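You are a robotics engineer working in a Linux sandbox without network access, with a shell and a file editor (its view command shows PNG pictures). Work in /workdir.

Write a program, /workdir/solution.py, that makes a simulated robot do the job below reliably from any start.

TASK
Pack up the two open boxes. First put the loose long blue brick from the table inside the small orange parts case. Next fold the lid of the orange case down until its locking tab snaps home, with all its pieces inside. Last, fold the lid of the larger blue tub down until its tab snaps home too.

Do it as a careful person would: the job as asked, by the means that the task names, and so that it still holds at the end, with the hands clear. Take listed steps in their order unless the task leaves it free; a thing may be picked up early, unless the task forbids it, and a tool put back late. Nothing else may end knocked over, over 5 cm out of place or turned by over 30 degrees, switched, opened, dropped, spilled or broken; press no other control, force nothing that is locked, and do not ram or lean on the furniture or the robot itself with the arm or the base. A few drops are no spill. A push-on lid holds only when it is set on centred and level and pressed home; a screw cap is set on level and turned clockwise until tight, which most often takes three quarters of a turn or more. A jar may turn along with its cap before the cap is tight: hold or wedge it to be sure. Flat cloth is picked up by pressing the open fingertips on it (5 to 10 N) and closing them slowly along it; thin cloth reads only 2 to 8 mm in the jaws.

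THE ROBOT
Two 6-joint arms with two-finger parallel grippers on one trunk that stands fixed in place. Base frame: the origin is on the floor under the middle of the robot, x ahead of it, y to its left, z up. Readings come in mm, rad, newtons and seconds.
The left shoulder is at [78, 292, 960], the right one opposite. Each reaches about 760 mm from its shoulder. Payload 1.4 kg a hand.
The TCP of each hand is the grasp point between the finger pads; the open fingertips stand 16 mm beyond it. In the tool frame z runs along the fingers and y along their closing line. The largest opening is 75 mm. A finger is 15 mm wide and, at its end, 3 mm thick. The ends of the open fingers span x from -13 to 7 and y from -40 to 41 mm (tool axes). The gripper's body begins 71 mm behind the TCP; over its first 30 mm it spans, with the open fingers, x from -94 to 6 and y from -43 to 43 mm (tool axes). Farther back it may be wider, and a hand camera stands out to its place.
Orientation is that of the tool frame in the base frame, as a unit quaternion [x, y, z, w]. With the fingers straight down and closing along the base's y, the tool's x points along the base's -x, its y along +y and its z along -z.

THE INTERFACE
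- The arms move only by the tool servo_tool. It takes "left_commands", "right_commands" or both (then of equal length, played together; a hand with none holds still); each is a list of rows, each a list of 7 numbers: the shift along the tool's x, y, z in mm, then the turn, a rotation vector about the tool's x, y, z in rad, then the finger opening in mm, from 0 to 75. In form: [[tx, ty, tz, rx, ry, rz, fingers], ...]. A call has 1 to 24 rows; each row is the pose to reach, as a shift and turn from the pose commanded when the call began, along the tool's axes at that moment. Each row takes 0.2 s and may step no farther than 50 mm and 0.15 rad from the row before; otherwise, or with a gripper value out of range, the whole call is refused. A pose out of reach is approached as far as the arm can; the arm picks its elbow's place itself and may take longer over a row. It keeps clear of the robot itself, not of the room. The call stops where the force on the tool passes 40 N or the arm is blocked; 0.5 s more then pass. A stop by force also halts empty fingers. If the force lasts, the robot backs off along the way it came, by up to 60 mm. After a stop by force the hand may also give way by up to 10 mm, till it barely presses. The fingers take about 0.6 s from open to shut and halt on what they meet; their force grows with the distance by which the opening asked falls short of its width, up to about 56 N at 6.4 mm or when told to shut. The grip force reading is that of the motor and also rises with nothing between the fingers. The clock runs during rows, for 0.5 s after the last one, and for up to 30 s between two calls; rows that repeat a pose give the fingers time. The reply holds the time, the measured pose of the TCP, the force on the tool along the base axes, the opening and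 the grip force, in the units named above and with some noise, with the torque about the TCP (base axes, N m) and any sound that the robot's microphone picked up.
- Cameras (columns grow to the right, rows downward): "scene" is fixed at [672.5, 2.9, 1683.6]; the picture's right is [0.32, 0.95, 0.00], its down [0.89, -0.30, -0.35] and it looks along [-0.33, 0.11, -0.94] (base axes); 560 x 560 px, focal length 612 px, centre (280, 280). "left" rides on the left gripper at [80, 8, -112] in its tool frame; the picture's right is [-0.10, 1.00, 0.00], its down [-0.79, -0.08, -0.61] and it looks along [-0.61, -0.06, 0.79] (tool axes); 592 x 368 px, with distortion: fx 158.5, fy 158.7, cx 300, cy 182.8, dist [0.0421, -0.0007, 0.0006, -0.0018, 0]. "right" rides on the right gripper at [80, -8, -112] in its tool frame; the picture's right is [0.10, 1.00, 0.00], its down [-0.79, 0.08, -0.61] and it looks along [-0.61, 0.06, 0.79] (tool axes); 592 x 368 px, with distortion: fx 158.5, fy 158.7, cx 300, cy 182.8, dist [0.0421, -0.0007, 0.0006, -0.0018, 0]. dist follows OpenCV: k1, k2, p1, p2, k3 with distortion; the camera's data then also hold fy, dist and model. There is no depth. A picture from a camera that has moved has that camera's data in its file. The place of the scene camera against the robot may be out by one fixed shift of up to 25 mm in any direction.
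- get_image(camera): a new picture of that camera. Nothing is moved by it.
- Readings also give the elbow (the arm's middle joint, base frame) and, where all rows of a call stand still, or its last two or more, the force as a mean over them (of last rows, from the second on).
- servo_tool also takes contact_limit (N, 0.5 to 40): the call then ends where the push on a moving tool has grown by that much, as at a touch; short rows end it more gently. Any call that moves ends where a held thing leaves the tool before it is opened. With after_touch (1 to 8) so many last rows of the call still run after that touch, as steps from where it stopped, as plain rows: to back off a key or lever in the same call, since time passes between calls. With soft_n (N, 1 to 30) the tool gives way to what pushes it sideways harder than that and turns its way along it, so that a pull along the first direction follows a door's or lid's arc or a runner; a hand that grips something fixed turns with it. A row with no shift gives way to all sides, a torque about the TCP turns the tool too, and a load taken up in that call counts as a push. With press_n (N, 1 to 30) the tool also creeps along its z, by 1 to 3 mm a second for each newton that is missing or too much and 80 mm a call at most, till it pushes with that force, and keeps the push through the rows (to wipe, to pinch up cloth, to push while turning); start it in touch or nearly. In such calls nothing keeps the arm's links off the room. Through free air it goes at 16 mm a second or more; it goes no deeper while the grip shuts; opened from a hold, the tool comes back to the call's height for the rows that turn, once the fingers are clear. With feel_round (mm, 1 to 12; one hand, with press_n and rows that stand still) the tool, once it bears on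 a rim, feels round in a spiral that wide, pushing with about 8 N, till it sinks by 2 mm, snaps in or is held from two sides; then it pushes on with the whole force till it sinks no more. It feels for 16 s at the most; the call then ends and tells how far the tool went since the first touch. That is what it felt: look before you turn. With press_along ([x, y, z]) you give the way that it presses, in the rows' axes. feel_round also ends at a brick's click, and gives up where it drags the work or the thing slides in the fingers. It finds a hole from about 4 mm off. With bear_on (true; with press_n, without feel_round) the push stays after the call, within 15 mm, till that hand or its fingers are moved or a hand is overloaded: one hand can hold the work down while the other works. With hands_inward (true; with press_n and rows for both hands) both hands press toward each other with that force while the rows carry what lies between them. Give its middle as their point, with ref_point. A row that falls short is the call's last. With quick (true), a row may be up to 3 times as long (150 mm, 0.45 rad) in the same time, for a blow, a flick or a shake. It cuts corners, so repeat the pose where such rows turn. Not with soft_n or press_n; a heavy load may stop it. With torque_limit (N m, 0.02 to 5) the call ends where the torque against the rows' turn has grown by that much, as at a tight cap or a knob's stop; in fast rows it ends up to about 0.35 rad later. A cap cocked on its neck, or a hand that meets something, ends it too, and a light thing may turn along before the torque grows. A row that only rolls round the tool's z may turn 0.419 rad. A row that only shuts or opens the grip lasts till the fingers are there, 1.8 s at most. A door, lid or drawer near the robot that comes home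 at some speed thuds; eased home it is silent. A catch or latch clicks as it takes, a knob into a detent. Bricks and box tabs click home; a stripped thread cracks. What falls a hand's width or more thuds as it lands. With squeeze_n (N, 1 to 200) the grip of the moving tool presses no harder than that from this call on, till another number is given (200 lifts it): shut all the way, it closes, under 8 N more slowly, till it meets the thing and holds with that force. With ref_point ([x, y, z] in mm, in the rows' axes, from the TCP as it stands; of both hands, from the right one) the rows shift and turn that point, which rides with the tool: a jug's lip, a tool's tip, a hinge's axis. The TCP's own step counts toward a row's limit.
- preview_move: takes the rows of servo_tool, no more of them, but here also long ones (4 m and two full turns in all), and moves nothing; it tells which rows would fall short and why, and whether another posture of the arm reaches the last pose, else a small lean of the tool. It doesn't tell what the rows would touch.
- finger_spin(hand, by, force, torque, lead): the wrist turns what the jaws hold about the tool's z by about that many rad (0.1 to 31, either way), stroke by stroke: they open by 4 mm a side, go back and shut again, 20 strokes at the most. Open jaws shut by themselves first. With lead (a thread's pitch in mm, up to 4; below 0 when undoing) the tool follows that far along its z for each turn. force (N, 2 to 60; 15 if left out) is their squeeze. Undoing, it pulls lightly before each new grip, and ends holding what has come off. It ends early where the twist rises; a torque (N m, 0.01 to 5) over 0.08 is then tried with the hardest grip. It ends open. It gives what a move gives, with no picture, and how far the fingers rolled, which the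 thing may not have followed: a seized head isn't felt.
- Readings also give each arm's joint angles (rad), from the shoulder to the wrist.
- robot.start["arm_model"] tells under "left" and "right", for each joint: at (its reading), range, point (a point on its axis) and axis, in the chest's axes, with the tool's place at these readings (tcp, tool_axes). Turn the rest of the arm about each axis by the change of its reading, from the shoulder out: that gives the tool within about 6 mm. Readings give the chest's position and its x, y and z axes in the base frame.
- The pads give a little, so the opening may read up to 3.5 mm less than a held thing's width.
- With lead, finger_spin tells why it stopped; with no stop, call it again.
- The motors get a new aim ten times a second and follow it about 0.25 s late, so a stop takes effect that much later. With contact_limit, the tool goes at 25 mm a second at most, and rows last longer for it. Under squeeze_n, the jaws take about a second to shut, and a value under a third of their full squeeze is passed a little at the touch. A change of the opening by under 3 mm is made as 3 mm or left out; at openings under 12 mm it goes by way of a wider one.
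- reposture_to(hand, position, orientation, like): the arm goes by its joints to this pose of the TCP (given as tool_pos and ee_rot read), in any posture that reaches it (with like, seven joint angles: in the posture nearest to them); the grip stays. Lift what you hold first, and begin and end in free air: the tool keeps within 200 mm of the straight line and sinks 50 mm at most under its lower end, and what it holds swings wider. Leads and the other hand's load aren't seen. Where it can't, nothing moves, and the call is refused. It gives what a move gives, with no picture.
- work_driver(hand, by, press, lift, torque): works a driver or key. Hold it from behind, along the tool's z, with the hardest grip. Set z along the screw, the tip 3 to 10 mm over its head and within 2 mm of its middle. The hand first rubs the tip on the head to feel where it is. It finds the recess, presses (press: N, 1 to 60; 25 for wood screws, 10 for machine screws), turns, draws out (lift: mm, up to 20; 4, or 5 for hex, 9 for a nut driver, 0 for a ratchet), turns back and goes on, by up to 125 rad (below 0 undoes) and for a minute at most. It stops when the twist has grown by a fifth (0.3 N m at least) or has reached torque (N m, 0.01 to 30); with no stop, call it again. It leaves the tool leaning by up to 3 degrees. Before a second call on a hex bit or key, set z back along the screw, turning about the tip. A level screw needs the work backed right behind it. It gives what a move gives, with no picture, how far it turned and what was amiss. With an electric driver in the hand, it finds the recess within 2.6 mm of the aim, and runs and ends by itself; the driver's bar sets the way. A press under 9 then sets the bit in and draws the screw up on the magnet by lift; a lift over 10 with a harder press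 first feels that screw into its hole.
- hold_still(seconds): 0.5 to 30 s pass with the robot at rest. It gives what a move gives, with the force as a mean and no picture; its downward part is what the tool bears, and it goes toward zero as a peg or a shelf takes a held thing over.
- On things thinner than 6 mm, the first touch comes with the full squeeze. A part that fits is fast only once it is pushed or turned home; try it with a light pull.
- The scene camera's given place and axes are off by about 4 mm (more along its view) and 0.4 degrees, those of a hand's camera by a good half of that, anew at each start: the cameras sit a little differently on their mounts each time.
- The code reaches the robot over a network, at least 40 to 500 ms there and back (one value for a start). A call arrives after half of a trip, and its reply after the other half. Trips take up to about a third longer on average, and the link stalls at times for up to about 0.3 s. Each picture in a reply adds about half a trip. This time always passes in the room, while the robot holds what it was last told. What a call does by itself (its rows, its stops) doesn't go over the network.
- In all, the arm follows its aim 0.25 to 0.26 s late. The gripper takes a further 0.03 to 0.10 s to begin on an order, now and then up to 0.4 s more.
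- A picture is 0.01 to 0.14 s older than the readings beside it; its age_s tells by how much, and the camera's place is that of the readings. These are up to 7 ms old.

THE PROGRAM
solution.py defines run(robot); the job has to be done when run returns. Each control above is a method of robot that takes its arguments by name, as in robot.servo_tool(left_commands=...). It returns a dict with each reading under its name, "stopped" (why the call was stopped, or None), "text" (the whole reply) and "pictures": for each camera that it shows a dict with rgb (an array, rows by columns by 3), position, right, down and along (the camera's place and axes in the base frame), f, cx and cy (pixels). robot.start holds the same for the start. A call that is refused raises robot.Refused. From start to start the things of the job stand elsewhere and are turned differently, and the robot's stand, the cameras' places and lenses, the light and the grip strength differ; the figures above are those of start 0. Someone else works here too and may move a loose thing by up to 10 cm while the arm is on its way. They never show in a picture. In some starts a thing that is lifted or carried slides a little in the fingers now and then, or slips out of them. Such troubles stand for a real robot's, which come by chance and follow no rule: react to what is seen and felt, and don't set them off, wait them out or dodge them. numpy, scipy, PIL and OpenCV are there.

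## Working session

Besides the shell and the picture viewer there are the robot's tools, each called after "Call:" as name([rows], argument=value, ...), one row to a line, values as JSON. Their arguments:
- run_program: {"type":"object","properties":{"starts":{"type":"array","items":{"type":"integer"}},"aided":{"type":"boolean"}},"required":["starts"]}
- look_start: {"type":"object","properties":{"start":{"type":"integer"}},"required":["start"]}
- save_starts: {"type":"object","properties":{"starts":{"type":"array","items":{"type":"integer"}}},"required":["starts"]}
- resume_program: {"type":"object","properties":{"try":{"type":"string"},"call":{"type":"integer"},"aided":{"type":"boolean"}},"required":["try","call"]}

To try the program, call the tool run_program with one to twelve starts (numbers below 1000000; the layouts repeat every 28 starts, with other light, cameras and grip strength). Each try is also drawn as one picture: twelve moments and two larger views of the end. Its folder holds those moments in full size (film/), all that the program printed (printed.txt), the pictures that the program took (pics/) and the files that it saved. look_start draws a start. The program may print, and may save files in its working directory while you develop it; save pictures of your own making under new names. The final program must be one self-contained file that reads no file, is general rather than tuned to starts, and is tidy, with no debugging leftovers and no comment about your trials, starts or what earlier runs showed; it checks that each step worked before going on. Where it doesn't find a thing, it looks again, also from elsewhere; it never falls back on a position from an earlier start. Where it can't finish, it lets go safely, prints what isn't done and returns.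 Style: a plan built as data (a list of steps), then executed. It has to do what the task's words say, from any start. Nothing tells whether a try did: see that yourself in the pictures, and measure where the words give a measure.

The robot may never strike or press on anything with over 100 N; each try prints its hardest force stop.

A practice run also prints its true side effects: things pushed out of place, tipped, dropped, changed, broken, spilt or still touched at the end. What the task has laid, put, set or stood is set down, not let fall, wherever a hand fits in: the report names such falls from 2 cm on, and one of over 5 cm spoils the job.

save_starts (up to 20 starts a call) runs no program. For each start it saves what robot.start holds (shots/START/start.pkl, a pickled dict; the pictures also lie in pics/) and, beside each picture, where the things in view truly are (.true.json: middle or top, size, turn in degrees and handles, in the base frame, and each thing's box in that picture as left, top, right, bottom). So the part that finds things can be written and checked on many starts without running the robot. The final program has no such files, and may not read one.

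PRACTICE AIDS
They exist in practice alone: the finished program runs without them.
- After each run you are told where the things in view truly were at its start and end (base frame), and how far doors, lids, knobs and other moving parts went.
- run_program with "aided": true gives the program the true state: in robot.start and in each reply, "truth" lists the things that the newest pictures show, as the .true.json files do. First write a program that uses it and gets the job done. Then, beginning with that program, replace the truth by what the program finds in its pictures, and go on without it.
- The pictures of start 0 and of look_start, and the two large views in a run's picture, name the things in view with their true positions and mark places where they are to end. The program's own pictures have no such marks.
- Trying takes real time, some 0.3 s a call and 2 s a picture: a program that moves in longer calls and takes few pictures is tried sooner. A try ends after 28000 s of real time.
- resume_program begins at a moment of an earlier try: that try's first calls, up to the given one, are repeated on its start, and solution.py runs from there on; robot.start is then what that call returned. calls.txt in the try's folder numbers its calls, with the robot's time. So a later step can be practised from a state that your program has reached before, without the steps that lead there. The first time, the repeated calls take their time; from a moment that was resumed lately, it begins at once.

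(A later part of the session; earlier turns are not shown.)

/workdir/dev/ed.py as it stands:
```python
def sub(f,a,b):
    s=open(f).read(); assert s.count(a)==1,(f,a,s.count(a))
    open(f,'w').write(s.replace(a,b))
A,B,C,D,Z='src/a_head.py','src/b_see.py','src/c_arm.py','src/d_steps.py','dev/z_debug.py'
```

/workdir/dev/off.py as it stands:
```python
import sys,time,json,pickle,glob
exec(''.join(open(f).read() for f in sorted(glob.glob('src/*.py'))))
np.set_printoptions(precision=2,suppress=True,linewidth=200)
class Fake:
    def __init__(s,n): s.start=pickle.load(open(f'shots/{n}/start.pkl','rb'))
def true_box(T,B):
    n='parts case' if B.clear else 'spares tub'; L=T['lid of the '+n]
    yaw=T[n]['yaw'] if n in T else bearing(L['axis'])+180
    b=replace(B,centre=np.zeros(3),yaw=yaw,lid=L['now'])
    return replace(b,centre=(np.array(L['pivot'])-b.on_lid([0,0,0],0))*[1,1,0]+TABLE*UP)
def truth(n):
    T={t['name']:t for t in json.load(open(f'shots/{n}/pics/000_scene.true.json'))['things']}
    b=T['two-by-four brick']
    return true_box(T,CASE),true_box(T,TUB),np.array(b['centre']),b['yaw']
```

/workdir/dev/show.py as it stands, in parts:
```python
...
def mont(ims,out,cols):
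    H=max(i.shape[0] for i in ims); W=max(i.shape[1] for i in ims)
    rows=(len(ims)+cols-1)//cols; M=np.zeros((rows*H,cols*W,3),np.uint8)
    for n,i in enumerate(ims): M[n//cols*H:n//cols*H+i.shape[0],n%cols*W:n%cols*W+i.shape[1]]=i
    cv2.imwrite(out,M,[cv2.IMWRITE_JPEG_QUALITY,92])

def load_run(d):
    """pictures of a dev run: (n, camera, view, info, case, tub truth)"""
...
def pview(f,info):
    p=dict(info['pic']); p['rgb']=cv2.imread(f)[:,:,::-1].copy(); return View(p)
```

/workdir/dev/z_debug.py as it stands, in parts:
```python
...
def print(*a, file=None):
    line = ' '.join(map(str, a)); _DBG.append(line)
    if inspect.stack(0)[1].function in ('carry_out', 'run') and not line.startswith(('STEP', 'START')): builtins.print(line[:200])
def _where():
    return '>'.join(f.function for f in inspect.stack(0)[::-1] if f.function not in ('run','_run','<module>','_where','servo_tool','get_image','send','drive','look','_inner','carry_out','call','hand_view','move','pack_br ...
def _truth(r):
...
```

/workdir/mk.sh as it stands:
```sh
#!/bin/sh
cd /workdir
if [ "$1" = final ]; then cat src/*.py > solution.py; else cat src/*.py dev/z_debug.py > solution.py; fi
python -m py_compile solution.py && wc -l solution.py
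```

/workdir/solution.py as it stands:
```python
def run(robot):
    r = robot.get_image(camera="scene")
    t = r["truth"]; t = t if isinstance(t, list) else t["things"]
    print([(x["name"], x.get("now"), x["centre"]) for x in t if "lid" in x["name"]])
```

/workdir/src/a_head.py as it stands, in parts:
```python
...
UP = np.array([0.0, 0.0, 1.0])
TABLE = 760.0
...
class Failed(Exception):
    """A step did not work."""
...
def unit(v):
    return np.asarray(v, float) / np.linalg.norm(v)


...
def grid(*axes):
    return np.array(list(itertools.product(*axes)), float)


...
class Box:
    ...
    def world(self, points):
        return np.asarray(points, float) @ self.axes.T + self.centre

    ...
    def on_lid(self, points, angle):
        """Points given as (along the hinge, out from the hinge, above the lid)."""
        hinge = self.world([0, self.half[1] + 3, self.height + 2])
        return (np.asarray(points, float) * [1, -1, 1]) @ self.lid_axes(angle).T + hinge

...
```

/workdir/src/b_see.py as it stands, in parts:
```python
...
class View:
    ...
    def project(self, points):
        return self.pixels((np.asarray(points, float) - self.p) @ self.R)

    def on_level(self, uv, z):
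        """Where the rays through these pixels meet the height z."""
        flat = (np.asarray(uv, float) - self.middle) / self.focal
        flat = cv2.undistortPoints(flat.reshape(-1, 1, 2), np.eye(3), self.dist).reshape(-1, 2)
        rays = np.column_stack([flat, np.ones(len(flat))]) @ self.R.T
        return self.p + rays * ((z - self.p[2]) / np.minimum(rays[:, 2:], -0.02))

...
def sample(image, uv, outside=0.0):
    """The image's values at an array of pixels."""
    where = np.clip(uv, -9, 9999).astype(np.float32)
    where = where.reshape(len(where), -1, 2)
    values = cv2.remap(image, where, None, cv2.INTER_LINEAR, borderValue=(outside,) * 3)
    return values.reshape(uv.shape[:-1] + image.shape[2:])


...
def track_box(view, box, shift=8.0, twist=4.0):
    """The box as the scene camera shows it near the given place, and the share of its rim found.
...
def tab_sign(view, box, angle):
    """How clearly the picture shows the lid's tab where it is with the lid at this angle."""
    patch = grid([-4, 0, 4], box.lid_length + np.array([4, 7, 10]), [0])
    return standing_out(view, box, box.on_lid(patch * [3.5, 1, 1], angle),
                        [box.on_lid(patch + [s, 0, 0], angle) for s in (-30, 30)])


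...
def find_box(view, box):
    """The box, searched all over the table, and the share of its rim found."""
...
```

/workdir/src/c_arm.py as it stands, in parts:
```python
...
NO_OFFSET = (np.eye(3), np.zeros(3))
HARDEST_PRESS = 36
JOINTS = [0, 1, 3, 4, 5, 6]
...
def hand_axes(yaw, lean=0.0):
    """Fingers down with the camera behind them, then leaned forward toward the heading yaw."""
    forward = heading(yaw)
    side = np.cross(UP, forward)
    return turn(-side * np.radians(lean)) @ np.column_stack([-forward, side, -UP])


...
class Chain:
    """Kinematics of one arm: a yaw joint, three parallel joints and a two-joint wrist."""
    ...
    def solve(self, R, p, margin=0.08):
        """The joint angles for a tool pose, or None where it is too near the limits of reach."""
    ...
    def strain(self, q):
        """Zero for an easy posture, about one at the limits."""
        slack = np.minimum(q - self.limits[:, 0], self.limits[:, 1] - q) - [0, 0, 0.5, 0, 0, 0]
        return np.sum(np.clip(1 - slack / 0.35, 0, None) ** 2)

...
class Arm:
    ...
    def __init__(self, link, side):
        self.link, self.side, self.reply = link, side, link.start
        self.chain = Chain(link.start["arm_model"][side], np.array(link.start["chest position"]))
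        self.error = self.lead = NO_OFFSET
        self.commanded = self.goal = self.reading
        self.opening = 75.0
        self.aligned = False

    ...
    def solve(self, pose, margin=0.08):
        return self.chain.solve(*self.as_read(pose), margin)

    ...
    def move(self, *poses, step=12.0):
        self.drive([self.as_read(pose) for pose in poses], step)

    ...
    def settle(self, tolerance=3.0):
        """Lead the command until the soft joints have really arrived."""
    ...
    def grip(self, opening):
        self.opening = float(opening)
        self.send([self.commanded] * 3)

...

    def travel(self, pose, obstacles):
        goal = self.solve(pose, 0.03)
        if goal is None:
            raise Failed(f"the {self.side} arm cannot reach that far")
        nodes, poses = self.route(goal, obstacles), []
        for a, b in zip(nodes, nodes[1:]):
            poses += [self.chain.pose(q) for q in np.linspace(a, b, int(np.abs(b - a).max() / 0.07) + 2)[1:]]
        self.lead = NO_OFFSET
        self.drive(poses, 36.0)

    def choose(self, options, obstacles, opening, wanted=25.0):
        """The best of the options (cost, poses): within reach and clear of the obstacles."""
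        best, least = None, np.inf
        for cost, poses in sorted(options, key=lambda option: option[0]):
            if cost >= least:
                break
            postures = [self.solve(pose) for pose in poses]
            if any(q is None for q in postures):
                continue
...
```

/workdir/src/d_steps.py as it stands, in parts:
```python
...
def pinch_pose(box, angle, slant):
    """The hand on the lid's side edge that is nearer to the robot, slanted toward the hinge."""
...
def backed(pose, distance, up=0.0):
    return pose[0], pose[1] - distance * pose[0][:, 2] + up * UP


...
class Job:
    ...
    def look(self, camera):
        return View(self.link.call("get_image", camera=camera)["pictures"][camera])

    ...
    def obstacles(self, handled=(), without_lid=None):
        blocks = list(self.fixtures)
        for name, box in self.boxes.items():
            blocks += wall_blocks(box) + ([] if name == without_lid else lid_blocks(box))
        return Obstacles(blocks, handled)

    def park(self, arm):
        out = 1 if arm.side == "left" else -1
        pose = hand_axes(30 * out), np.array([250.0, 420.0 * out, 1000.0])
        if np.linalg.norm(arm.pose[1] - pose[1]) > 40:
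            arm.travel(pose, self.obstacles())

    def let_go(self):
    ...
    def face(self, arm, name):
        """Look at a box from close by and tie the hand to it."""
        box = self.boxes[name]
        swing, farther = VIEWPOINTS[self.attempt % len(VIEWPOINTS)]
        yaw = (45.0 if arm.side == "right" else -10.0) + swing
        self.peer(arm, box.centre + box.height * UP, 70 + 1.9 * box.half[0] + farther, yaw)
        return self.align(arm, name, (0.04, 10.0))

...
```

```bash
cd /workdir; python - <<'EOF'
exec(open('dev/ed.py').read())
# parking by joints, and a fresh start of the bookkeeping after a stop
sub(C,'''    def travel(self, pose, obstacles):
        goal = self.solve(pose, 0.03)
        if goal is None:
            raise Failed(f"the {self.side} arm cannot reach that far")
        nodes, poses''','''    def travel(self, pose, obstacles):
        goal = self.solve(pose, 0.03)
        if goal is None:
            raise Failed(f"the {self.side} arm cannot reach that far")
        self.assume(goal, obstacles)

    def park(self, obstacles):
        """Go to the side, out of the scene camera's way."""
        out = 1 if self.side == "left" else -1
        goal = self.chain.solve(hand_axes(30 * out, 10), np.array([280.0, 420.0 * out, 1000.0]))
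        if np.abs(goal - self.joints).max() > 0.15:
            self.assume(goal, obstacles)
            if self.was_stopped:  # a stop under load leaves the command off the reading
                self.commanded, self.was_stopped = self.reading, False

    def assume(self, goal, obstacles):
        """Take up a posture."""
        nodes, poses''')
sub(C,'self.aligned = False','self.aligned = self.was_stopped = False')
sub(C,'''                self.lead = NO_OFFSET
                raise Failed(f"the {self.side} arm stopped''','''                self.lead, self.was_stopped = NO_OFFSET, True
                raise Failed(f"the {self.side} arm stopped''')
sub(C,'HARDEST_PRESS = 36','HARDEST_PRESS = 32')
sub(D,'''    def park(self, arm):
        out = 1 if arm.side == "left" else -1
        pose = hand_axes(30 * out), np.array([250.0, 420.0 * out, 1000.0])
        if np.linalg.norm(arm.pose[1] - pose[1]) > 40:
            arm.travel(pose, self.obstacles())
''','''    def park(self, arm):
        arm.park(self.obstacles())
''')
sub(Z,"'carry_out','call',","'carry_out','call','assume',")
EOF
python - <<'EOF'
exec(open('dev/off.py').read())
rb=Fake(0); ch=Chain(rb.start['arm_model']['right'],np.array(rb.start['chest position'])); print(ch.limits.T)
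for lean,x in((0,250),(10,280),(15,280),(20,290)):
    q=ch.solve(hand_axes(-30,lean),np.array([x,-420,1000.])); print(lean,q,ch.strain(q))
EOF
cat > dev/e3.py <<'EOF'

def collect(job, name, angles):
    arm = job.arms['right']
    for target in angles:
        box = job.boxes[name]
        job.face(arm, name)
        ways = [(slant / 40 * 0, [backed(pinch_pose(box, box.lid - 1, slant), 55), *[pinch_pose(box, a, slant) for a in np.linspace(box.lid - 1, target, 4)], backed(pinch_pose(box, target, slant), 55)]) for slant in range(0, 40, 6)]
        before, *pinched, after = arm.choose(ways, job.obstacles(without_lid=name), 60, 20.0)
        arm.opening = 60.0
        arm.travel(before, job.obstacles()); arm.settle(4.0); arm.move(pinched[0]); arm.settle(4.0); arm.grip(0)
        arm.move(*pinched[1:], step=8.0); arm.grip(50); arm.move(after)
        job.boxes[name] = replace(box, lid=target)
        job.park(arm)
        view = job.look('scene')
        b, share = track_box(view, job.boxes[name])
        job.boxes[name] = replace(b, centre=b.centre * [1, 1, 0] + TABLE * UP)
_k = lambda job: int(abs(job.link.start['right_tool_pos'][0]) * 10) % 3
PLAN = [PLAN[0], ('case', lambda job: collect(job, 'case', np.array([100, 84, 68]) - 4 * _k(job)), (), 1), ('tub', lambda job: collect(job, 'tub', np.array([98, 72]) - 6 * _k(job)), (), 1)]
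EOF
./mk.sh; cat dev/e3.py >> solution.py
```

```text
[[-2.58 -1.54  0.03 -1.54  0.03 -2.06]
 [ 3.02  2.06  3.05  1.54  3.11  2.06]]
0 [-0.56 -0.01  1.76  1.39  1.57 -0.03] 0.35596342601028874
10 [-0.5  -0.07  1.8   1.24  1.57  0.02] 0.022833309018369368
15 [-0.5  -0.15  1.88  1.16  1.58  0.02] 0.0
20 [-0.48 -0.2   1.92  1.07  1.59  0.04] 0.0
1226 solution.py
```

Call:
run_program(starts=[12,14,11,16,19,20], aided=true)

```text
start 12: the program ran to its end; ended at 173 s after 75 calls; force stops 0; side effects: none; picture: runs/009_start12/film.png
truly, at the start (base frame, mm): two-by-four brick middle [412.0, -40.0, 766.0], turned 133.0 degrees; parts case middle [570.0, -174.0, 782.0], turned 44.0 degrees; lid of the parts case middle [513.0, -115.0, 857.0], turned to 115.0 degrees (shut 0.0, open 115.0); lid of the spares tub middle [666.0, 183.0, 907.0], turned to 115.0 degrees (shut 0.0, open 115.0); empty parts bag middle [491.0, -81.0, 762.0], its own corners [[410.0, -86.0, 761.0], [475.0, -161.0, 760.0], [572.0, -75.0, 763.0], [509.0, -3.0, 761.0]], 100% lying open; one-by-four brick middle [517.0, -200.0, 770.0], turned 128.0 degrees; one-by-four brick middle [525.0, -189.0, 770.0], turned 136.0 degrees; two-by-two brick middle [536.0, -168.0, 770.0], turned 59.0 degrees; spares tub middle [588.0, 260.0, 798.0], turned -135.0 degrees; two-by-four plate middle [552.0, -210.0, 766.0], turned 49.0 degrees; two-by-two brick middle [558.0, -237.0, 770.0], turned 124.0 degrees; one-by-two brick middle [581.0, -217.0, 770.0], turned 69.0 degrees
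truly, at the end (base frame, mm): two-by-four brick middle [412.0, -40.0, 766.0], turned 133.0 degrees; parts case middle [579.0, -174.0, 782.0], turned 44.0 degrees; lid of the parts case middle [561.0, -155.0, 855.0], turned to 60.9 degrees (shut 0.0, open 115.0); lid of the spares tub middle [586.0, 263.0, 838.0], turned to 2.6 degrees (shut 0.0, open 115.0); one-by-four brick middle [525.0, -199.0, 770.0], turned 128.0 degrees; spares tub middle [589.0, 260.0, 798.0], turned -136.0 degrees; two-by-two brick middle [567.0, -237.0, 770.0], turned 125.0 degrees; one-by-four brick middle [533.0, -189.0, 770.0], turned 136.0 degrees; two-by-four plate middle [560.0, -210.0, 766.0], turned 48.0 degrees; two-by-two brick middle [544.0, -167.0, 770.0], turned 59.0 degrees; one-by-two brick middle [588.0, -216.0, 770.0], turned 69.0 degrees
truly, parts that move: lid of the parts case turns from 0 (shut) to 115 (open) degrees: 115 at the start, 60.9 to 115 on the way, 60.9 at the end; lid of the spares tub turns from 0 (shut) to 115 (open) degrees: 115 at the start, 2.6 to 115 on the way, 2.6 at the end
The blue brick is in the orange case, and both boxes are snapped shut.

start 14: the program ran to its end; ended at 180 s after 77 calls; force stops 0; side effects: none; picture: runs/009_start14/film.png
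truly, at the start (base frame, mm): two-by-four brick middle [448.0, 30.0, 766.0], turned -54.0 degrees; parts case middle [598.0, -172.0, 782.0], turned 39.0 degrees; lid of the parts case middle [548.0, -108.0, 857.0], turned to 115.0 degrees (shut 0.0, open 115.0); lid of the spares tub middle [666.0, 183.0, 907.0], turned to 115.0 degrees (shut 0.0, open 115.0); empty parts bag middle [491.0, -81.0, 762.0], its own corners [[410.0, -86.0, 761.0], [475.0, -161.0, 760.0], [572.0, -75.0, 763.0], [509.0, -3.0, 761.0]], 100% lying open; one-by-four brick middle [543.0, -193.0, 770.0], turned 123.0 degrees; one-by-four brick middle [552.0, -183.0, 770.0], turned 131.0 degrees; two-by-two brick middle [565.0, -163.0, 770.0], turned 54.0 degrees; two-by-four plate middle [577.0, -207.0, 766.0], turned 44.0 degrees; two-by-two brick middle [581.0, -234.0, 770.0], turned 119.0 degrees; spares tub middle [588.0, 260.0, 798.0], turned -135.0 degrees; one-by-two brick middle [605.0, -216.0, 770.0], turned 64.0 degrees
truly, at the end (base frame, mm): two-by-four brick middle [448.0, 30.0, 766.0], turned -54.0 degrees; parts case middle [599.0, -158.0, 782.0], turned 42.0 degrees; lid of the parts case middle [582.0, -139.0, 854.0], turned to 59.2 degrees (shut 0.0, open 115.0); lid of the spares tub middle [581.0, 267.0, 838.0], turned to 2.6 degrees (shut 0.0, open 115.0); spares tub middle [585.0, 264.0, 798.0], turned -128.0 degrees; one-by-four brick middle [545.0, -185.0, 770.0], turned 127.0 degrees; two-by-two brick middle [586.0, -222.0, 770.0], turned 122.0 degrees; one-by-four brick middle [553.0, -174.0, 770.0], turned 135.0 degrees; two-by-four plate middle [580.0, -196.0, 766.0], turned 48.0 degrees
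truly, parts that move: lid of the parts case turns from 0 (shut) to 115 (open) degrees: 115 at the start, 59.2 to 115 on the way, 59.2 at the end; lid of the spares tub turns from 0 (shut) to 115 (open) degrees: 115 at the start, 2.6 to 115 on the way, 2.6 at the end; desk lamp switch slides from 0 (shut) to 2 (open) mm: -0 at the start, -0 to -0 on the way, -0 at the end
The blue brick is in the orange case, and both boxes are snapped shut.

start 11: the program ran to its end; ended at 172 s after 77 calls; force stops 0; side effects: none; picture: runs/009_start11/film.png
truly, at the start (base frame, mm): two-by-four brick middle [317.0, 144.0, 766.0], turned -35.0 degrees; parts case middle [574.0, -121.0, 782.0], turned -136.0 degrees; lid of the parts case middle [631.0, -179.0, 857.0], turned to 115.0 degrees (shut 0.0, open 115.0); lid of the spares tub middle [631.0, 218.0, 907.0], turned to 115.0 degrees (shut 0.0, open 115.0); empty parts bag middle [456.0, -46.0, 762.0], its own corners [[375.0, -50.0, 761.0], [440.0, -126.0, 760.0], [536.0, -40.0, 763.0], [474.0, 33.0, 761.0]], 100% lying open; spares tub middle [553.0, 296.0, 798.0], turned -135.0 degrees; one-by-two brick middle [563.0, -78.0, 770.0], turned -111.0 degrees; two-by-two brick middle [585.0, -58.0, 770.0], turned -56.0 degrees; two-by-four plate middle [591.0, -84.0, 766.0], turned -131.0 degrees; two-by-two brick middle [607.0, -127.0, 770.0], turned -121.0 degrees; one-by-four brick middle [618.0, -105.0, 770.0], turned -44.0 degrees
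truly, at the end (base frame, mm): two-by-four brick middle [317.0, 144.0, 766.0], turned -35.0 degrees; parts case middle [592.0, -124.0, 782.0], turned -137.0 degrees; lid of the parts case middle [614.0, -147.0, 858.0], turned to 67.0 degrees (shut 0.0, open 115.0); lid of the spares tub middle [556.0, 299.0, 838.0], turned to 2.6 degrees (shut 0.0, open 115.0); spares tub middle [559.0, 296.0, 798.0], turned -135.0 degrees
truly, parts that move: lid of the parts case turns from 0 (shut) to 115 (open) degrees: 115 at the start, 67 to 115 on the way, 67 at the end; lid of the spares tub turns from 0 (shut) to 115 (open) degrees: 115 at the start, 2.6 to 115 on the way, 2.6 at the end; desk lamp switch slides from 0 (shut) to 2 (open) mm: -0 at the start, -0 to -0 on the way, -0 at the end
The blue brick is in the orange case, and both boxes are snapped shut.

start 16: the program ran to its end; ended at 165 s after 73 calls; force stops 0; side effects: none; picture: runs/009_start16/film.png
truly, at the start (base frame, mm): two-by-four brick middle [401.0, 179.0, 766.0], turned 119.0 degrees; parts case middle [545.0, -161.0, 782.0], turned -135.0 degrees; lid of the parts case middle [602.0, -219.0, 857.0], turned to 115.0 degrees (shut 0.0, open 115.0); lid of the spares tub middle [631.0, 218.0, 907.0], turned to 115.0 degrees (shut 0.0, open 115.0); empty parts bag middle [456.0, -46.0, 762.0], its own corners [[375.0, -50.0, 761.0], [440.0, -126.0, 760.0], [536.0, -40.0, 763.0], [474.0, 33.0, 761.0]], 100% lying open; one-by-two brick middle [533.0, -119.0, 770.0], turned -110.0 degrees; two-by-two brick middle [555.0, -98.0, 770.0], turned -55.0 degrees; two-by-four plate middle [561.0, -124.0, 766.0], turned -130.0 degrees; two-by-two brick middle [578.0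, -167.0, 770.0], turned -120.0 degrees; one-by-four brick middle [589.0, -145.0, 770.0], turned -43.0 degrees; one-by-four brick middle [597.0, -134.0, 770.0], turned -51.0 degrees; spares tub middle [553.0, 296.0, 798.0], turned -135.0 degrees; dark grey one-by-two plate middle [638.0, -15.0, 766.0], turned -125.0 degrees
truly, at the end (base frame, mm): two-by-four brick middle [401.0, 179.0, 766.0], turned 119.0 degrees; parts case middle [560.0, -159.0, 782.0], turned -137.0 degrees; lid of the parts case middle [582.0, -182.0, 858.0], turned to 67.1 degrees (shut 0.0, open 115.0); lid of the spares tub middle [555.0, 301.0, 838.0], turned to 2.6 degrees (shut 0.0, open 115.0); spares tub middle [558.0, 298.0, 798.0], turned -136.0 degrees
truly, parts that move: lid of the parts case turns from 0 (shut) to 115 (open) degrees: 115 at the start, 67.1 to 115 on the way, 67.1 at the end; lid of the spares tub turns from 0 (shut) to 115 (open) degrees: 115 at the start, 2.6 to 115 on the way, 2.6 at the end; desk lamp switch slides from 0 (shut) to 2 (open) mm: -0 at the start, -0 to -0 on the way, -0 at the end
The blue brick is in the orange case, and both boxes are snapped shut.

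start 19: the program ran to its end; ended at 185 s after 74 calls; force stops 0; side effects: none; picture: runs/009_start19/film.png
truly, at the start (base frame, mm): two-by-four brick middle [549.0, -2.0, 766.0], turned 87.0 degrees; parts case middle [603.0, -229.0, 782.0], turned 41.0 degrees; lid of the parts case middle [550.0, -168.0, 857.0], turned to 115.0 degrees (shut 0.0, open 115.0); lid of the spares tub middle [666.0, 112.0, 907.0], turned to 115.0 degrees (shut 0.0, open 115.0); empty parts bag middle [491.0, -152.0, 762.0], its own corners [[410.0, -157.0, 761.0], [475.0, -232.0, 760.0], [572.0, -146.0, 763.0], [509.0, -73.0, 761.0]], 100% lying open; one-by-four brick middle [549.0, -253.0, 770.0], turned 125.0 degrees; one-by-four brick middle [558.0, -243.0, 770.0], turned 133.0 degrees; two-by-two brick middle [570.0, -222.0, 770.0], turned 56.0 degrees; two-by-four plate middle [584.0, -265.0, 766.0], turned 46.0 degrees; two-by-two brick middle [588.0, -292.0, 770.0], turned 121.0 degrees; one-by-two brick middle [612.0, -273.0, 770.0], turned 66.0 degrees; spares tub middle [588.0, 189.0, 798.0], turned -135.0 degrees
truly, at the end (base frame, mm): two-by-four brick middle [549.0, -2.0, 766.0], turned 87.0 degrees; parts case middle [610.0, -224.0, 782.0], turned 41.0 degrees; lid of the parts case middle [591.0, -202.0, 857.0], turned to 64.4 degrees (shut 0.0, open 115.0); lid of the spares tub middle [579.0, 203.0, 838.0], turned to 2.6 degrees (shut 0.0, open 115.0); one-by-four brick middle [556.0, -247.0, 770.0], turned 125.0 degrees; one-by-four brick middle [564.0, -237.0, 770.0], turned 133.0 degrees; two-by-two brick middle [595.0, -286.0, 770.0], turned 121.0 degrees; empty parts bag middle [491.0, -152.0, 762.0], its own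 corners [[410.0, -157.0, 761.0], [475.0, -232.0, 760.0], [572.0, -146.0, 763.0], [509.0, -73.0, 761.0]], 100% lying open; two-by-four plate middle [590.0, -259.0, 766.0], turned 46.0 degrees; two-by-two brick middle [576.0, -216.0, 770.0], turned 56.0 degrees; spares tub middle [582.0, 200.0, 798.0], turned -134.0 degrees; one-by-two brick middle [618.0, -267.0, 770.0], turned 66.0 degrees
truly, parts that move: lid of the parts case turns from 0 (shut) to 115 (open) degrees: 115 at the start, 64.4 to 115 on the way, 64.4 at the end; lid of the spares tub turns from 0 (shut) to 115 (open) degrees: 115 at the start, 2.6 to 115 on the way, 2.6 at the end
The blue brick is in the orange case, and both boxes are snapped shut.

start 20: the program ran to its end; ended at 166 s after 74 calls; force stops 0; side effects: none; picture: runs/009_start20/film.png
truly, at the start (base frame, mm): two-by-four brick middle [398.0, 158.0, 766.0], turned -132.0 degrees; parts case middle [610.0, -256.0, 782.0], turned -135.0 degrees; lid of the parts case middle [667.0, -314.0, 857.0], turned to 115.0 degrees (shut 0.0, open 115.0); lid of the spares tub middle [666.0, 112.0, 907.0], turned to 115.0 degrees (shut 0.0, open 115.0); empty parts bag middle [491.0, -152.0, 762.0], its own corners [[410.0, -157.0, 761.0], [475.0, -232.0, 760.0], [572.0, -146.0, 763.0], [509.0, -73.0, 761.0]], 100% lying open; one-by-two brick middle [598.0, -213.0, 770.0], turned -110.0 degrees; two-by-two brick middle [620.0, -193.0, 770.0], turned -55.0 degrees; two-by-four plate middle [627.0, -219.0, 766.0], turned -130.0 degrees; two-by-two brick middle [644.0, -262.0, 770.0], turned -120.0 degrees; one-by-four brick middle [654.0, -240.0, 770.0], turned -43.0 degrees
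truly, at the end (base frame, mm): two-by-four brick middle [398.0, 158.0, 766.0], turned -132.0 degrees; parts case middle [620.0, -255.0, 782.0], turned -133.0 degrees; lid of the parts case middle [637.0, -271.0, 853.0], turned to 57.8 degrees (shut 0.0, open 115.0); lid of the spares tub middle [586.0, 198.0, 838.0], turned to 2.6 degrees (shut 0.0, open 115.0); empty parts bag middle [491.0, -152.0, 762.0], its own corners [[410.0, -157.0, 761.0], [475.0, -232.0, 760.0], [572.0, -146.0, 763.0], [509.0, -73.0, 761.0]], 100% lying open; spares tub middle [589.0, 196.0, 798.0], turned -131.0 degrees; one-by-two brick middle [608.0, -213.0, 770.0], turned -108.0 degrees
truly, parts that move: lid of the parts case turns from 0 (shut) to 115 (open) degrees: 115 at the start, 57.8 to 115 on the way, 57.8 at the end; lid of the spares tub turns from 0 (shut) to 115 (open) degrees: 115 at the start, 2.6 to 115 on the way, 2.6 at the end; desk lamp switch slides from 0 (shut) to 2 (open) mm: -0 at the start, -0 to -0 on the way, -0 at the end
The blue brick is in the orange case, and both boxes are snapped shut.
```

```bash
cd /workdir; cat > dev/lid1.py <<'EOF'
exec(open('dev/off.py').read()); exec(open('dev/show.py').read())
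data=[]
for d in sorted(glob.glob('runs/00[5679]_*')):
    try: R=load_run(d)
    except Exception as e: print(d,e); continue
    first=None; off={}
    for f,cam,info,tb,T in R:
        if cam!='scene' or len(tb)<2: continue
        v=pview(f,info)
        if first is None:
            first=v
            for k,B in (('case',CASE),('tub',TUB)):
                b,_=find_box(v,B); off[k]=b.centre-tb[k].centre
        for k in tb: data.append(dict(f=f,k=k,info=info,true=replace(tb[k],centre=tb[k].centre+off[k]).__dict__))
pickle.dump(data,open('/tmp/lid.pkl','wb'))
print(len(data),[(x['k'][0],round(x['true']['lid'])) for x in data if 5<x['true']['lid']<114])
ims=[]
for x in data:
    b=Box(**x['true'])
    if x['k']=='case' and '009' in x['f'] and 5<b.lid<114 and len(ims)<18:
        v=pview(x['f'],x['info']); u=v.project(b.centre+50*UP).astype(int)
        im=cv2.getRectSubPix(np.uint8(v.rgb[:,:,::-1]),(140,140),tuple(map(float,u)))
        im=cv2.resize(im,None,fx=1.6,fy=1.6,interpolation=cv2.INTER_CUBIC); cv2.putText(im,f"{b.lid:.0f}",(5,15),0,.5,(255,255,255),1); ims.append(im)
mont(ims,'v/l.jpg',6)
EOF
python dev/lid1.py
```

```text
204 [('c', 114), ('c', 98), ('c', 82), ('c', 65), ('c', 50), ('t', 94), ('t', 73), ('t', 52), ('t', 30), ('c', 83), ('c', 99), ('c', 82), ('c', 67), ('c', 67), ('t', 99), ('c', 67), ('c', 93), ('c', 77), ('c', 61), ('c', 61), ('t', 87), ('c', 61), ('c', 92), ('c', 76), ('c', 59), ('c', 59), ('t', 88), ('c', 59), ('c', 101), ('c', 84), ('c', 67), ('c', 67), ('t', 99), ('c', 67), ('c', 97), ('c', 80), ('c', 64), ('c', 64), ('t', 95), ('c', 64), ('c', 93), ('c', 76), ('c', 58), ('c', 58), ('t', 87), ('c', 58)]
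```

View /workdir/v/l.jpg

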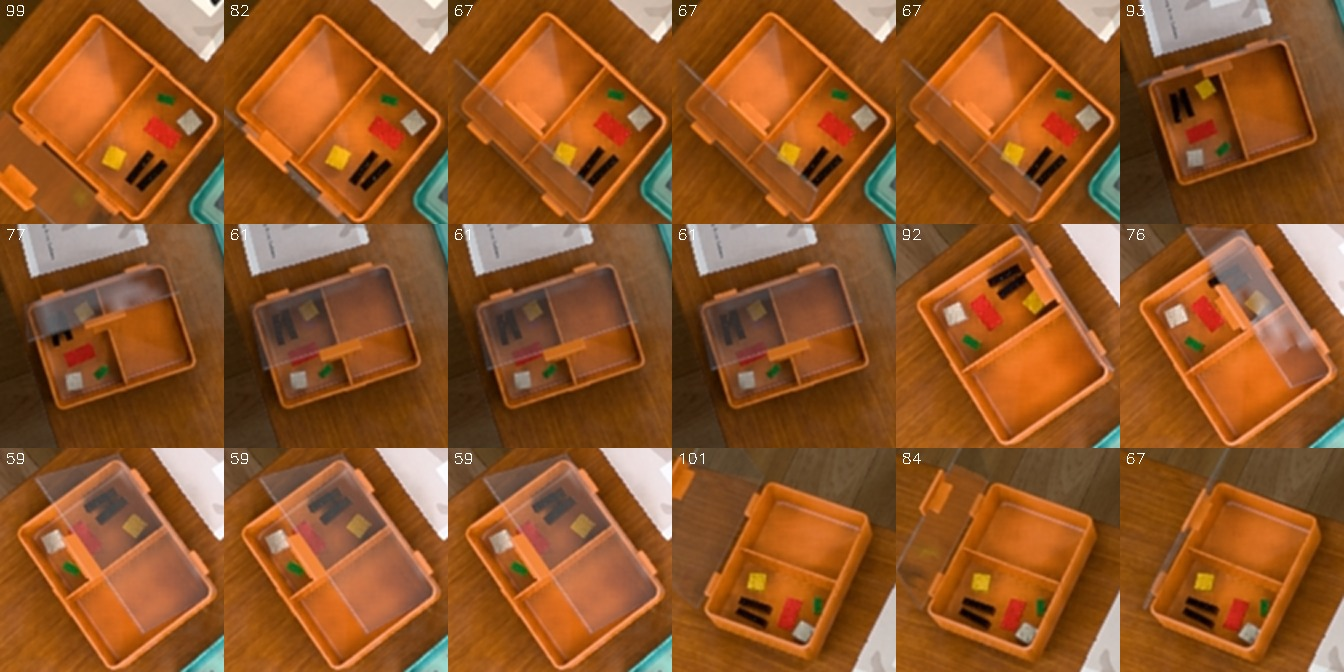

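```bash
cd /workdir; cat > dev/lid2.py <<'EOF'
exec(open('dev/off.py').read()); exec(open('dev/show.py').read())
data=pickle.load(open('/tmp/lid.pkl','rb'))
def edge_sign(view,box,angle):
    pale=np.log(view.rgb[...,2]+15)-np.log(view.rgb[...,0]+15)
    xs=np.r_[-1,1][:,None]*np.arange(26,box.half[0]-2,3.0)
    uv=view.project(box.on_lid(grid(xs.ravel(),[box.lid_length],[0]),angle))
    n=unit(uv[len(uv)//2-1]-uv[-1])[::-1]*[1,-1]
    on=sample(pale,uv); side=np.min([sample(pale,uv+s*2.5*n).mean() for s in(-1,1)])
    d=[on-sample(pale,uv+s*2.5*n) for s in(-1,1)]
    return max(np.median(x) for x in d), min(np.median(x) for x in d)
A=np.r_[np.arange(1.,120,1.5)]
res=[]
for x in data:
    b=Box(**x['true'])
    if x['k']!='case' or '/003' in x['f']: continue
    if b.lid>114 and len(res)%3: pass
    v=pview(x['f'],x['info'])
    bb,share=track_box(v,b,3,2)
    t=np.array([tab_sign(v,bb,a) for a in A]); e=np.array([edge_sign(v,bb,a) for a in A])
    res.append((x['f'],b.lid,share,t,e))
pickle.dump((A,res),open('/tmp/lid2.pkl','wb'))
EOF
python dev/lid2.py; cat > dev/lid3.py <<'EOF'
import pickle,numpy as np
A,res=pickle.load(open('/tmp/lid2.pkl','rb'))
def cls(a): return np.maximum(a,30)
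for name,fn in dict(tab=lambda t,e:t, emax=lambda t,e:e[:,0], emin=lambda t,e:e[:,1], esum=lambda t,e:e.sum(1), s1=lambda t,e:t+e[:,0], s2=lambda t,e:t+e.sum(1), s3=lambda t,e:t+2*e.sum(1), s4=lambda t,e:t+2*e[:,1], p=lambda t,e:(t+.03)*(np.maximum(e.sum(1),0)+.03), p2=lambda t,e:(t+.03)*(np.maximum(e[:,0],0)+.03)).items():
    bad=[(f.split('/')[1][-7:],round(l),round(A[np.argmax(fn(t,e))])) for f,l,s,t,e in res if abs(cls(A[np.argmax(fn(t,e))])-cls(l))>7]
    print(name,len(bad),len(res),bad[:9])
print([(round(l),round(s,2)) for f,l,s,t,e in res if s<.9])
EOF
python dev/lid3.py
```

```text
tab 15 102 [('start17', 115, 52), ('start17', 115, 52), ('start17', 3, 60), ('start17', 0, 74), ('start17', 0, 78), ('start17', 0, 78), ('start10', 115, 82), ('_start8', 115, 50), ('_start9', 115, 72)]
emax 58 102 [('_start4', 115, 2), ('_start4', 114, 2), ('_start4', 98, 1), ('_start4', 82, 1), ('_start4', 65, 1), ('_start4', 50, 1), ('_start4', 2, 72), ('_start4', 2, 72), ('_start4', 0, 67)]
emin 88 102 [('_start4', 115, 1), ('_start4', 114, 1), ('_start4', 98, 1), ('_start4', 82, 2), ('_start4', 65, 1), ('_start4', 50, 1), ('_start4', 0, 91), ('_start4', 0, 100), ('_start4', 0, 48)]
esum 59 102 [('_start4', 115, 2), ('_start4', 114, 1), ('_start4', 98, 1), ('_start4', 82, 1), ('_start4', 65, 1), ('_start4', 50, 1), ('_start4', 0, 67), ('_start0', 115, 14), ('start13', 115, 2)]
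s1 14 102 [('_start4', 2, 72), ('start17', 115, 52), ('start17', 115, 52), ('start17', 3, 61), ('start10', 115, 6), ('_start6', 83, 37), ('_start8', 115, 10), ('_start9', 115, 8), ('start16', 101, 67)]
s2 54 102 [('_start4', 115, 2), ('_start4', 114, 1), ('_start4', 98, 1), ('_start4', 82, 1), ('_start4', 65, 1), ('_start4', 50, 1), ('_start0', 115, 14), ('start13', 115, 2), ('start15', 115, 36)]
s3 56 102 [('_start4', 115, 2), ('_start4', 114, 1), ('_start4', 98, 1), ('_start4', 82, 1), ('_start4', 65, 1), ('_start4', 50, 1), ('_start0', 115, 14), ('start13', 115, 2), ('start15', 115, 36)]
s4 55 102 [('_start4', 115, 1), ('_start4', 114, 1), ('_start4', 98, 1), ('_start4', 82, 2), ('_start4', 65, 1), ('_start4', 50, 1), ('_start0', 115, 16), ('start13', 115, 4), ('start15', 115, 36)]
p 14 102 [('start17', 0, 78), ('start17', 0, 78), ('start10', 115, 84), ('_start6', 83, 37), ('_start8', 115, 13), ('_start9', 115, 12), ('start12', 115, 20), ('start14', 115, 40), ('start19', 115, 18)]
p2 11 102 [('start10', 115, 84), ('_start8', 115, 85), ('_start9', 115, 78), ('start14', 115, 40), ('start16', 101, 67), ('start19', 115, 18), ('start19', 97, 16), ('start19', 64, 16), ('start19', 64, 16)]
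[(3, np.float64(0.71)), (2, np.float64(0.56)), (2, np.float64(0.55)), (0, np.float64(0.78))]
```

```bash
cd /workdir; cat > dev/lid2.py <<'EOF'
exec(open('dev/off.py').read()); exec(open('dev/show.py').read())
np.set_printoptions(precision=2,linewidth=220)
data=pickle.load(open('/tmp/lid.pkl','rb'))
YS=np.arange(48,-49,-8.0)
def paleness(view,case):
    pale=np.log(view.rgb[...,2]+15)-np.log(view.rgb[...,0]+15)
    pts=case.world(grid(np.arange(-66,67,3.0),YS,[case.height]))
    return np.percentile(sample(pale,view.project(pts)).reshape(-1,len(YS)),35,axis=0)
ref={}; seen=set()
for x in data:
    b=Box(**x['true']); d=x['f'].split('/')[1]
    if x['k']!='case' or (d,round(b.lid/4)) in seen: continue
    seen.add((d,round(b.lid/4)))
    v=pview(x['f'],x['info']); p=paleness(v,b)
    if d not in ref: ref[d]=p; continue
    e=b.on_lid([0,b.lid_length,0],b.lid); y=((v.on_level(v.project(e),b.centre[2]+b.height)[0]-b.centre)@b.axes)[1]
    print(d[2:],f'{b.lid:4.0f} n={(YS>y).sum():2d}',*[f'{q:3.0f}' for q in 100*(p-ref[d])])
EOF
python dev/lid2.py
```

```text
5_start4  114 n= 0   6  -0   1   1  -5 -11   0  -3  -2  -2  -1  -5   4
5_start4   98 n= 0   0  -2  -0  -6  -5 -12  -3 -10 -11  -1   3  -8   0
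5_start4   82 n= 0  -2   5  -1 -10 -17 -17  -5 -10 -11  -7  -3  -4  -2
5_start4   65 n= 1 130   5  -6 -18 -23 -20 -20 -16 -18  -8  -4  -4  -3
5_start4   50 n= 5 120 114  97  74  56 -13 -28 -19 -20 -12  -5 -12  -7
5_start4    3 n=13 168 160 135 113 103 103  88  95  87 106 147 149 159
5_start4    2 n=13 174 168 144 123 114 110  94  99  90 110 155 162 175
6_start0    3 n=13 150 153 151 155 158 148 147 140 137 115 107 100 109
6_start0   -0 n=13 150 153 152 155 157 146 146 139 135 116 107 101 109
6_start13    3 n=13 182  93  81  78  78  72  86 103 103 124 138 136 148
6_start13   -0 n=13 183  93  82  78  78  73  87 104 103 124 138 136 151
6_start15    3 n=13 166 162 161 163 145 142 139 144 116 106  97  72 171
6_start15   -0 n=13 165 160 161 164 146 143 141 141 114 103  96  72 168
6_start17    3 n=13  92  36  46  49  40  37  41  45  61  73  78  80 112
6_start17   -0 n=13  95  36  49  53  47  59  64  47  62  71  76  77 110
6_start2    3 n=13 173  86  67  67  66  60  84  89 115 124 108 112 129
6_start2   -0 n=13 173  86  67  67  67  60  84  88 115 125 108 112 129
6_start26    3 n=13 168 136  78  82  80  78  84 101 125 131 125 126 130
6_start26   -0 n=13 168 137  79  82  79  78  84 101 125 133 125 127 134
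7_start6   83 n= 4 184 161 143 104  62   8  13  -8   6  -3  -1  12   8
9_start11   99 n= 0  15   3  -1  -3   2   6  -0  -1  -1  -1   0  -2   1
9_start11   82 n= 0   5   2   0  -3   2   5   5   3  -1   3   3  -0  -5
9_start11   67 n= 3  64  21  14   3  -4   7   8   4  -3   3  -4   6  -1
9_start12   93 n= 0   2   0   1   0   1   1  -0   8  -9   2   5  -2   7
9_start12   77 n= 4 161 163 158 145  24  -2   3   5  -3   1   4  -2   3
9_start12   61 n= 8 147 126 121 118 113 111 113 112  10  -7   5  -0   4
9_start14   92 n= 0  19   2   3   5   5   8   6   4   5   1   4  10  -2
9_start14   76 n= 4 178 162 170 134  94  13   8  11   5   2   6   6  -2
9_start14   59 n= 8 153 137 139 131 108 108  97 106  56   7   7   3  -2
9_start16  101 n= 0   3  -5   3  -1  -4  -1   1  -1   0  -7   0  -1   4
9_start16   84 n= 0   2  -2   4  -1   0  -2  -1  -6  -7 -10  -0  -1   1
9_start16   67 n= 0   9  -1   7   2  -4  -2   0  -0   1  -9  -3  -0   0
9_start19   97 n= 0  -5   2  -3   4   1   1   2  -2  -2  -6   2  -0  21
9_start19   80 n= 2 127  79  -6  -2   2   2   3  -3  -1  -1   2   0  -4
9_start19   64 n= 6  94  78  70  82  74  76  43  -5   2  -0   4   1  -4
9_start20   93 n= 0 -20   2  -4  -3   2   2   0  -4   2   2  10   6  -3
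9_start20   76 n= 2  10   4 -30 -11  -2   7   1  -1  11   3  11   5  -5
9_start20   58 n= 7  50  39  35  33  29  34  40  16   7   2  11   8  -0
```

```bash
cd /workdir; grep -h -A1 "snap_lid.*align" runs/00[567]*/printed.txt runs/007*/debug.txt | grep -o "PIC [lr]\|share=.*" | tr '\n' ' ' | sed 's/PIC //g; s/share=//g'; echo; cat > dev/lid4.py <<'EOF'
exec(open('dev/off.py').read()); exec(open('dev/show.py').read())
data=pickle.load(open('/tmp/lid.pkl','rb')); seen=set(); ims=[]
cov=Box.covered
for x in data:
    b=Box(**x['true']); d=x['f'].split('/')[1]
    if b.lid>5 or (d,x['k']) in seen: continue
    seen.add((d,x['k'])); v=pview(x['f'],x['info']); o=[]
    st=replace(b,centre=b.centre+[8,-8,0],yaw=b.yaw+3)
    for c in ((False,True) if b.clear else (True,)):
        Box.covered=property(lambda s:c)
        bb,share=track_box(v,st); e=v.project(bb.centre+b.height*UP)-v.project(b.centre+b.height*UP)
        o.append(f'{share:.2f} {np.linalg.norm(e):.1f}px {bb.yaw-b.yaw:.1f}')
    Box.covered=cov
    print(d,x['k'],*o,sep=' | ')
    if b.clear: ims.append(cv2.resize(cv2.getRectSubPix(np.uint8(v.rgb[:,:,::-1]),(140,140),tuple(map(float,v.project(b.centre+40*UP)))),None,fx=1.4,fy=1.4,interpolation=cv2.INTER_CUBIC))
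mont(ims,'v/l.jpg',7)
EOF
python dev/lid4.py
```

```text
r 0.95 l 0.77 r 0.88 l 0.95 r 0.92 r 0.93 r 0.92 r 0.90 r 0.93 l 0.93 r 0.71 l 0.95 r 0.97 l 0.79 r 0.88 l 0.79 l 0.81 l 0.81 l 0.81 r 0.98 l 0.90 r 0.92 l 0.78 r 0.93 r 0.96 l 0.77 r 1.00 r 0.98 r 0.98 l 0.75 r 0.89 l 0.86 r 0.79 l 0.76 r 0.93 l 0.89 
005_start4 | case | 0.71 5.8px 0.4 | 0.83 1.4px 0.4
005_start4 | tub | 0.87 0.8px -0.2
006_start0 | case | 0.95 0.1px 0.7 | 0.96 0.8px 0.7
006_start0 | tub | 0.89 0.4px 0.8
006_start13 | case | 1.00 0.9px 0.4 | 0.91 0.3px 0.3
006_start15 | case | 0.91 0.3px 0.1 | 0.90 2.8px -0.4
006_start15 | tub | 0.95 1.6px 2.0
006_start17 | case | 0.98 0.5px 0.4 | 0.95 1.8px -0.1
006_start17 | tub | 0.89 0.1px -0.2
006_start2 | case | 1.00 0.3px -0.1 | 1.00 0.0px -0.1
006_start2 | tub | 0.95 0.4px -0.5
006_start26 | case | 0.98 0.2px 0.3 | 1.00 0.3px 0.6
006_start26 | tub | 0.92 0.3px -0.5
009_start11 | tub | 0.94 0.8px 0.8
009_start12 | tub | 0.95 0.4px 1.1
009_start14 | tub | 0.69 5.7px 0.1
009_start16 | tub | 0.90 0.3px -0.1
009_start19 | tub | 0.89 0.4px -0.3
009_start20 | tub | 0.94 0.4px -0.5
```

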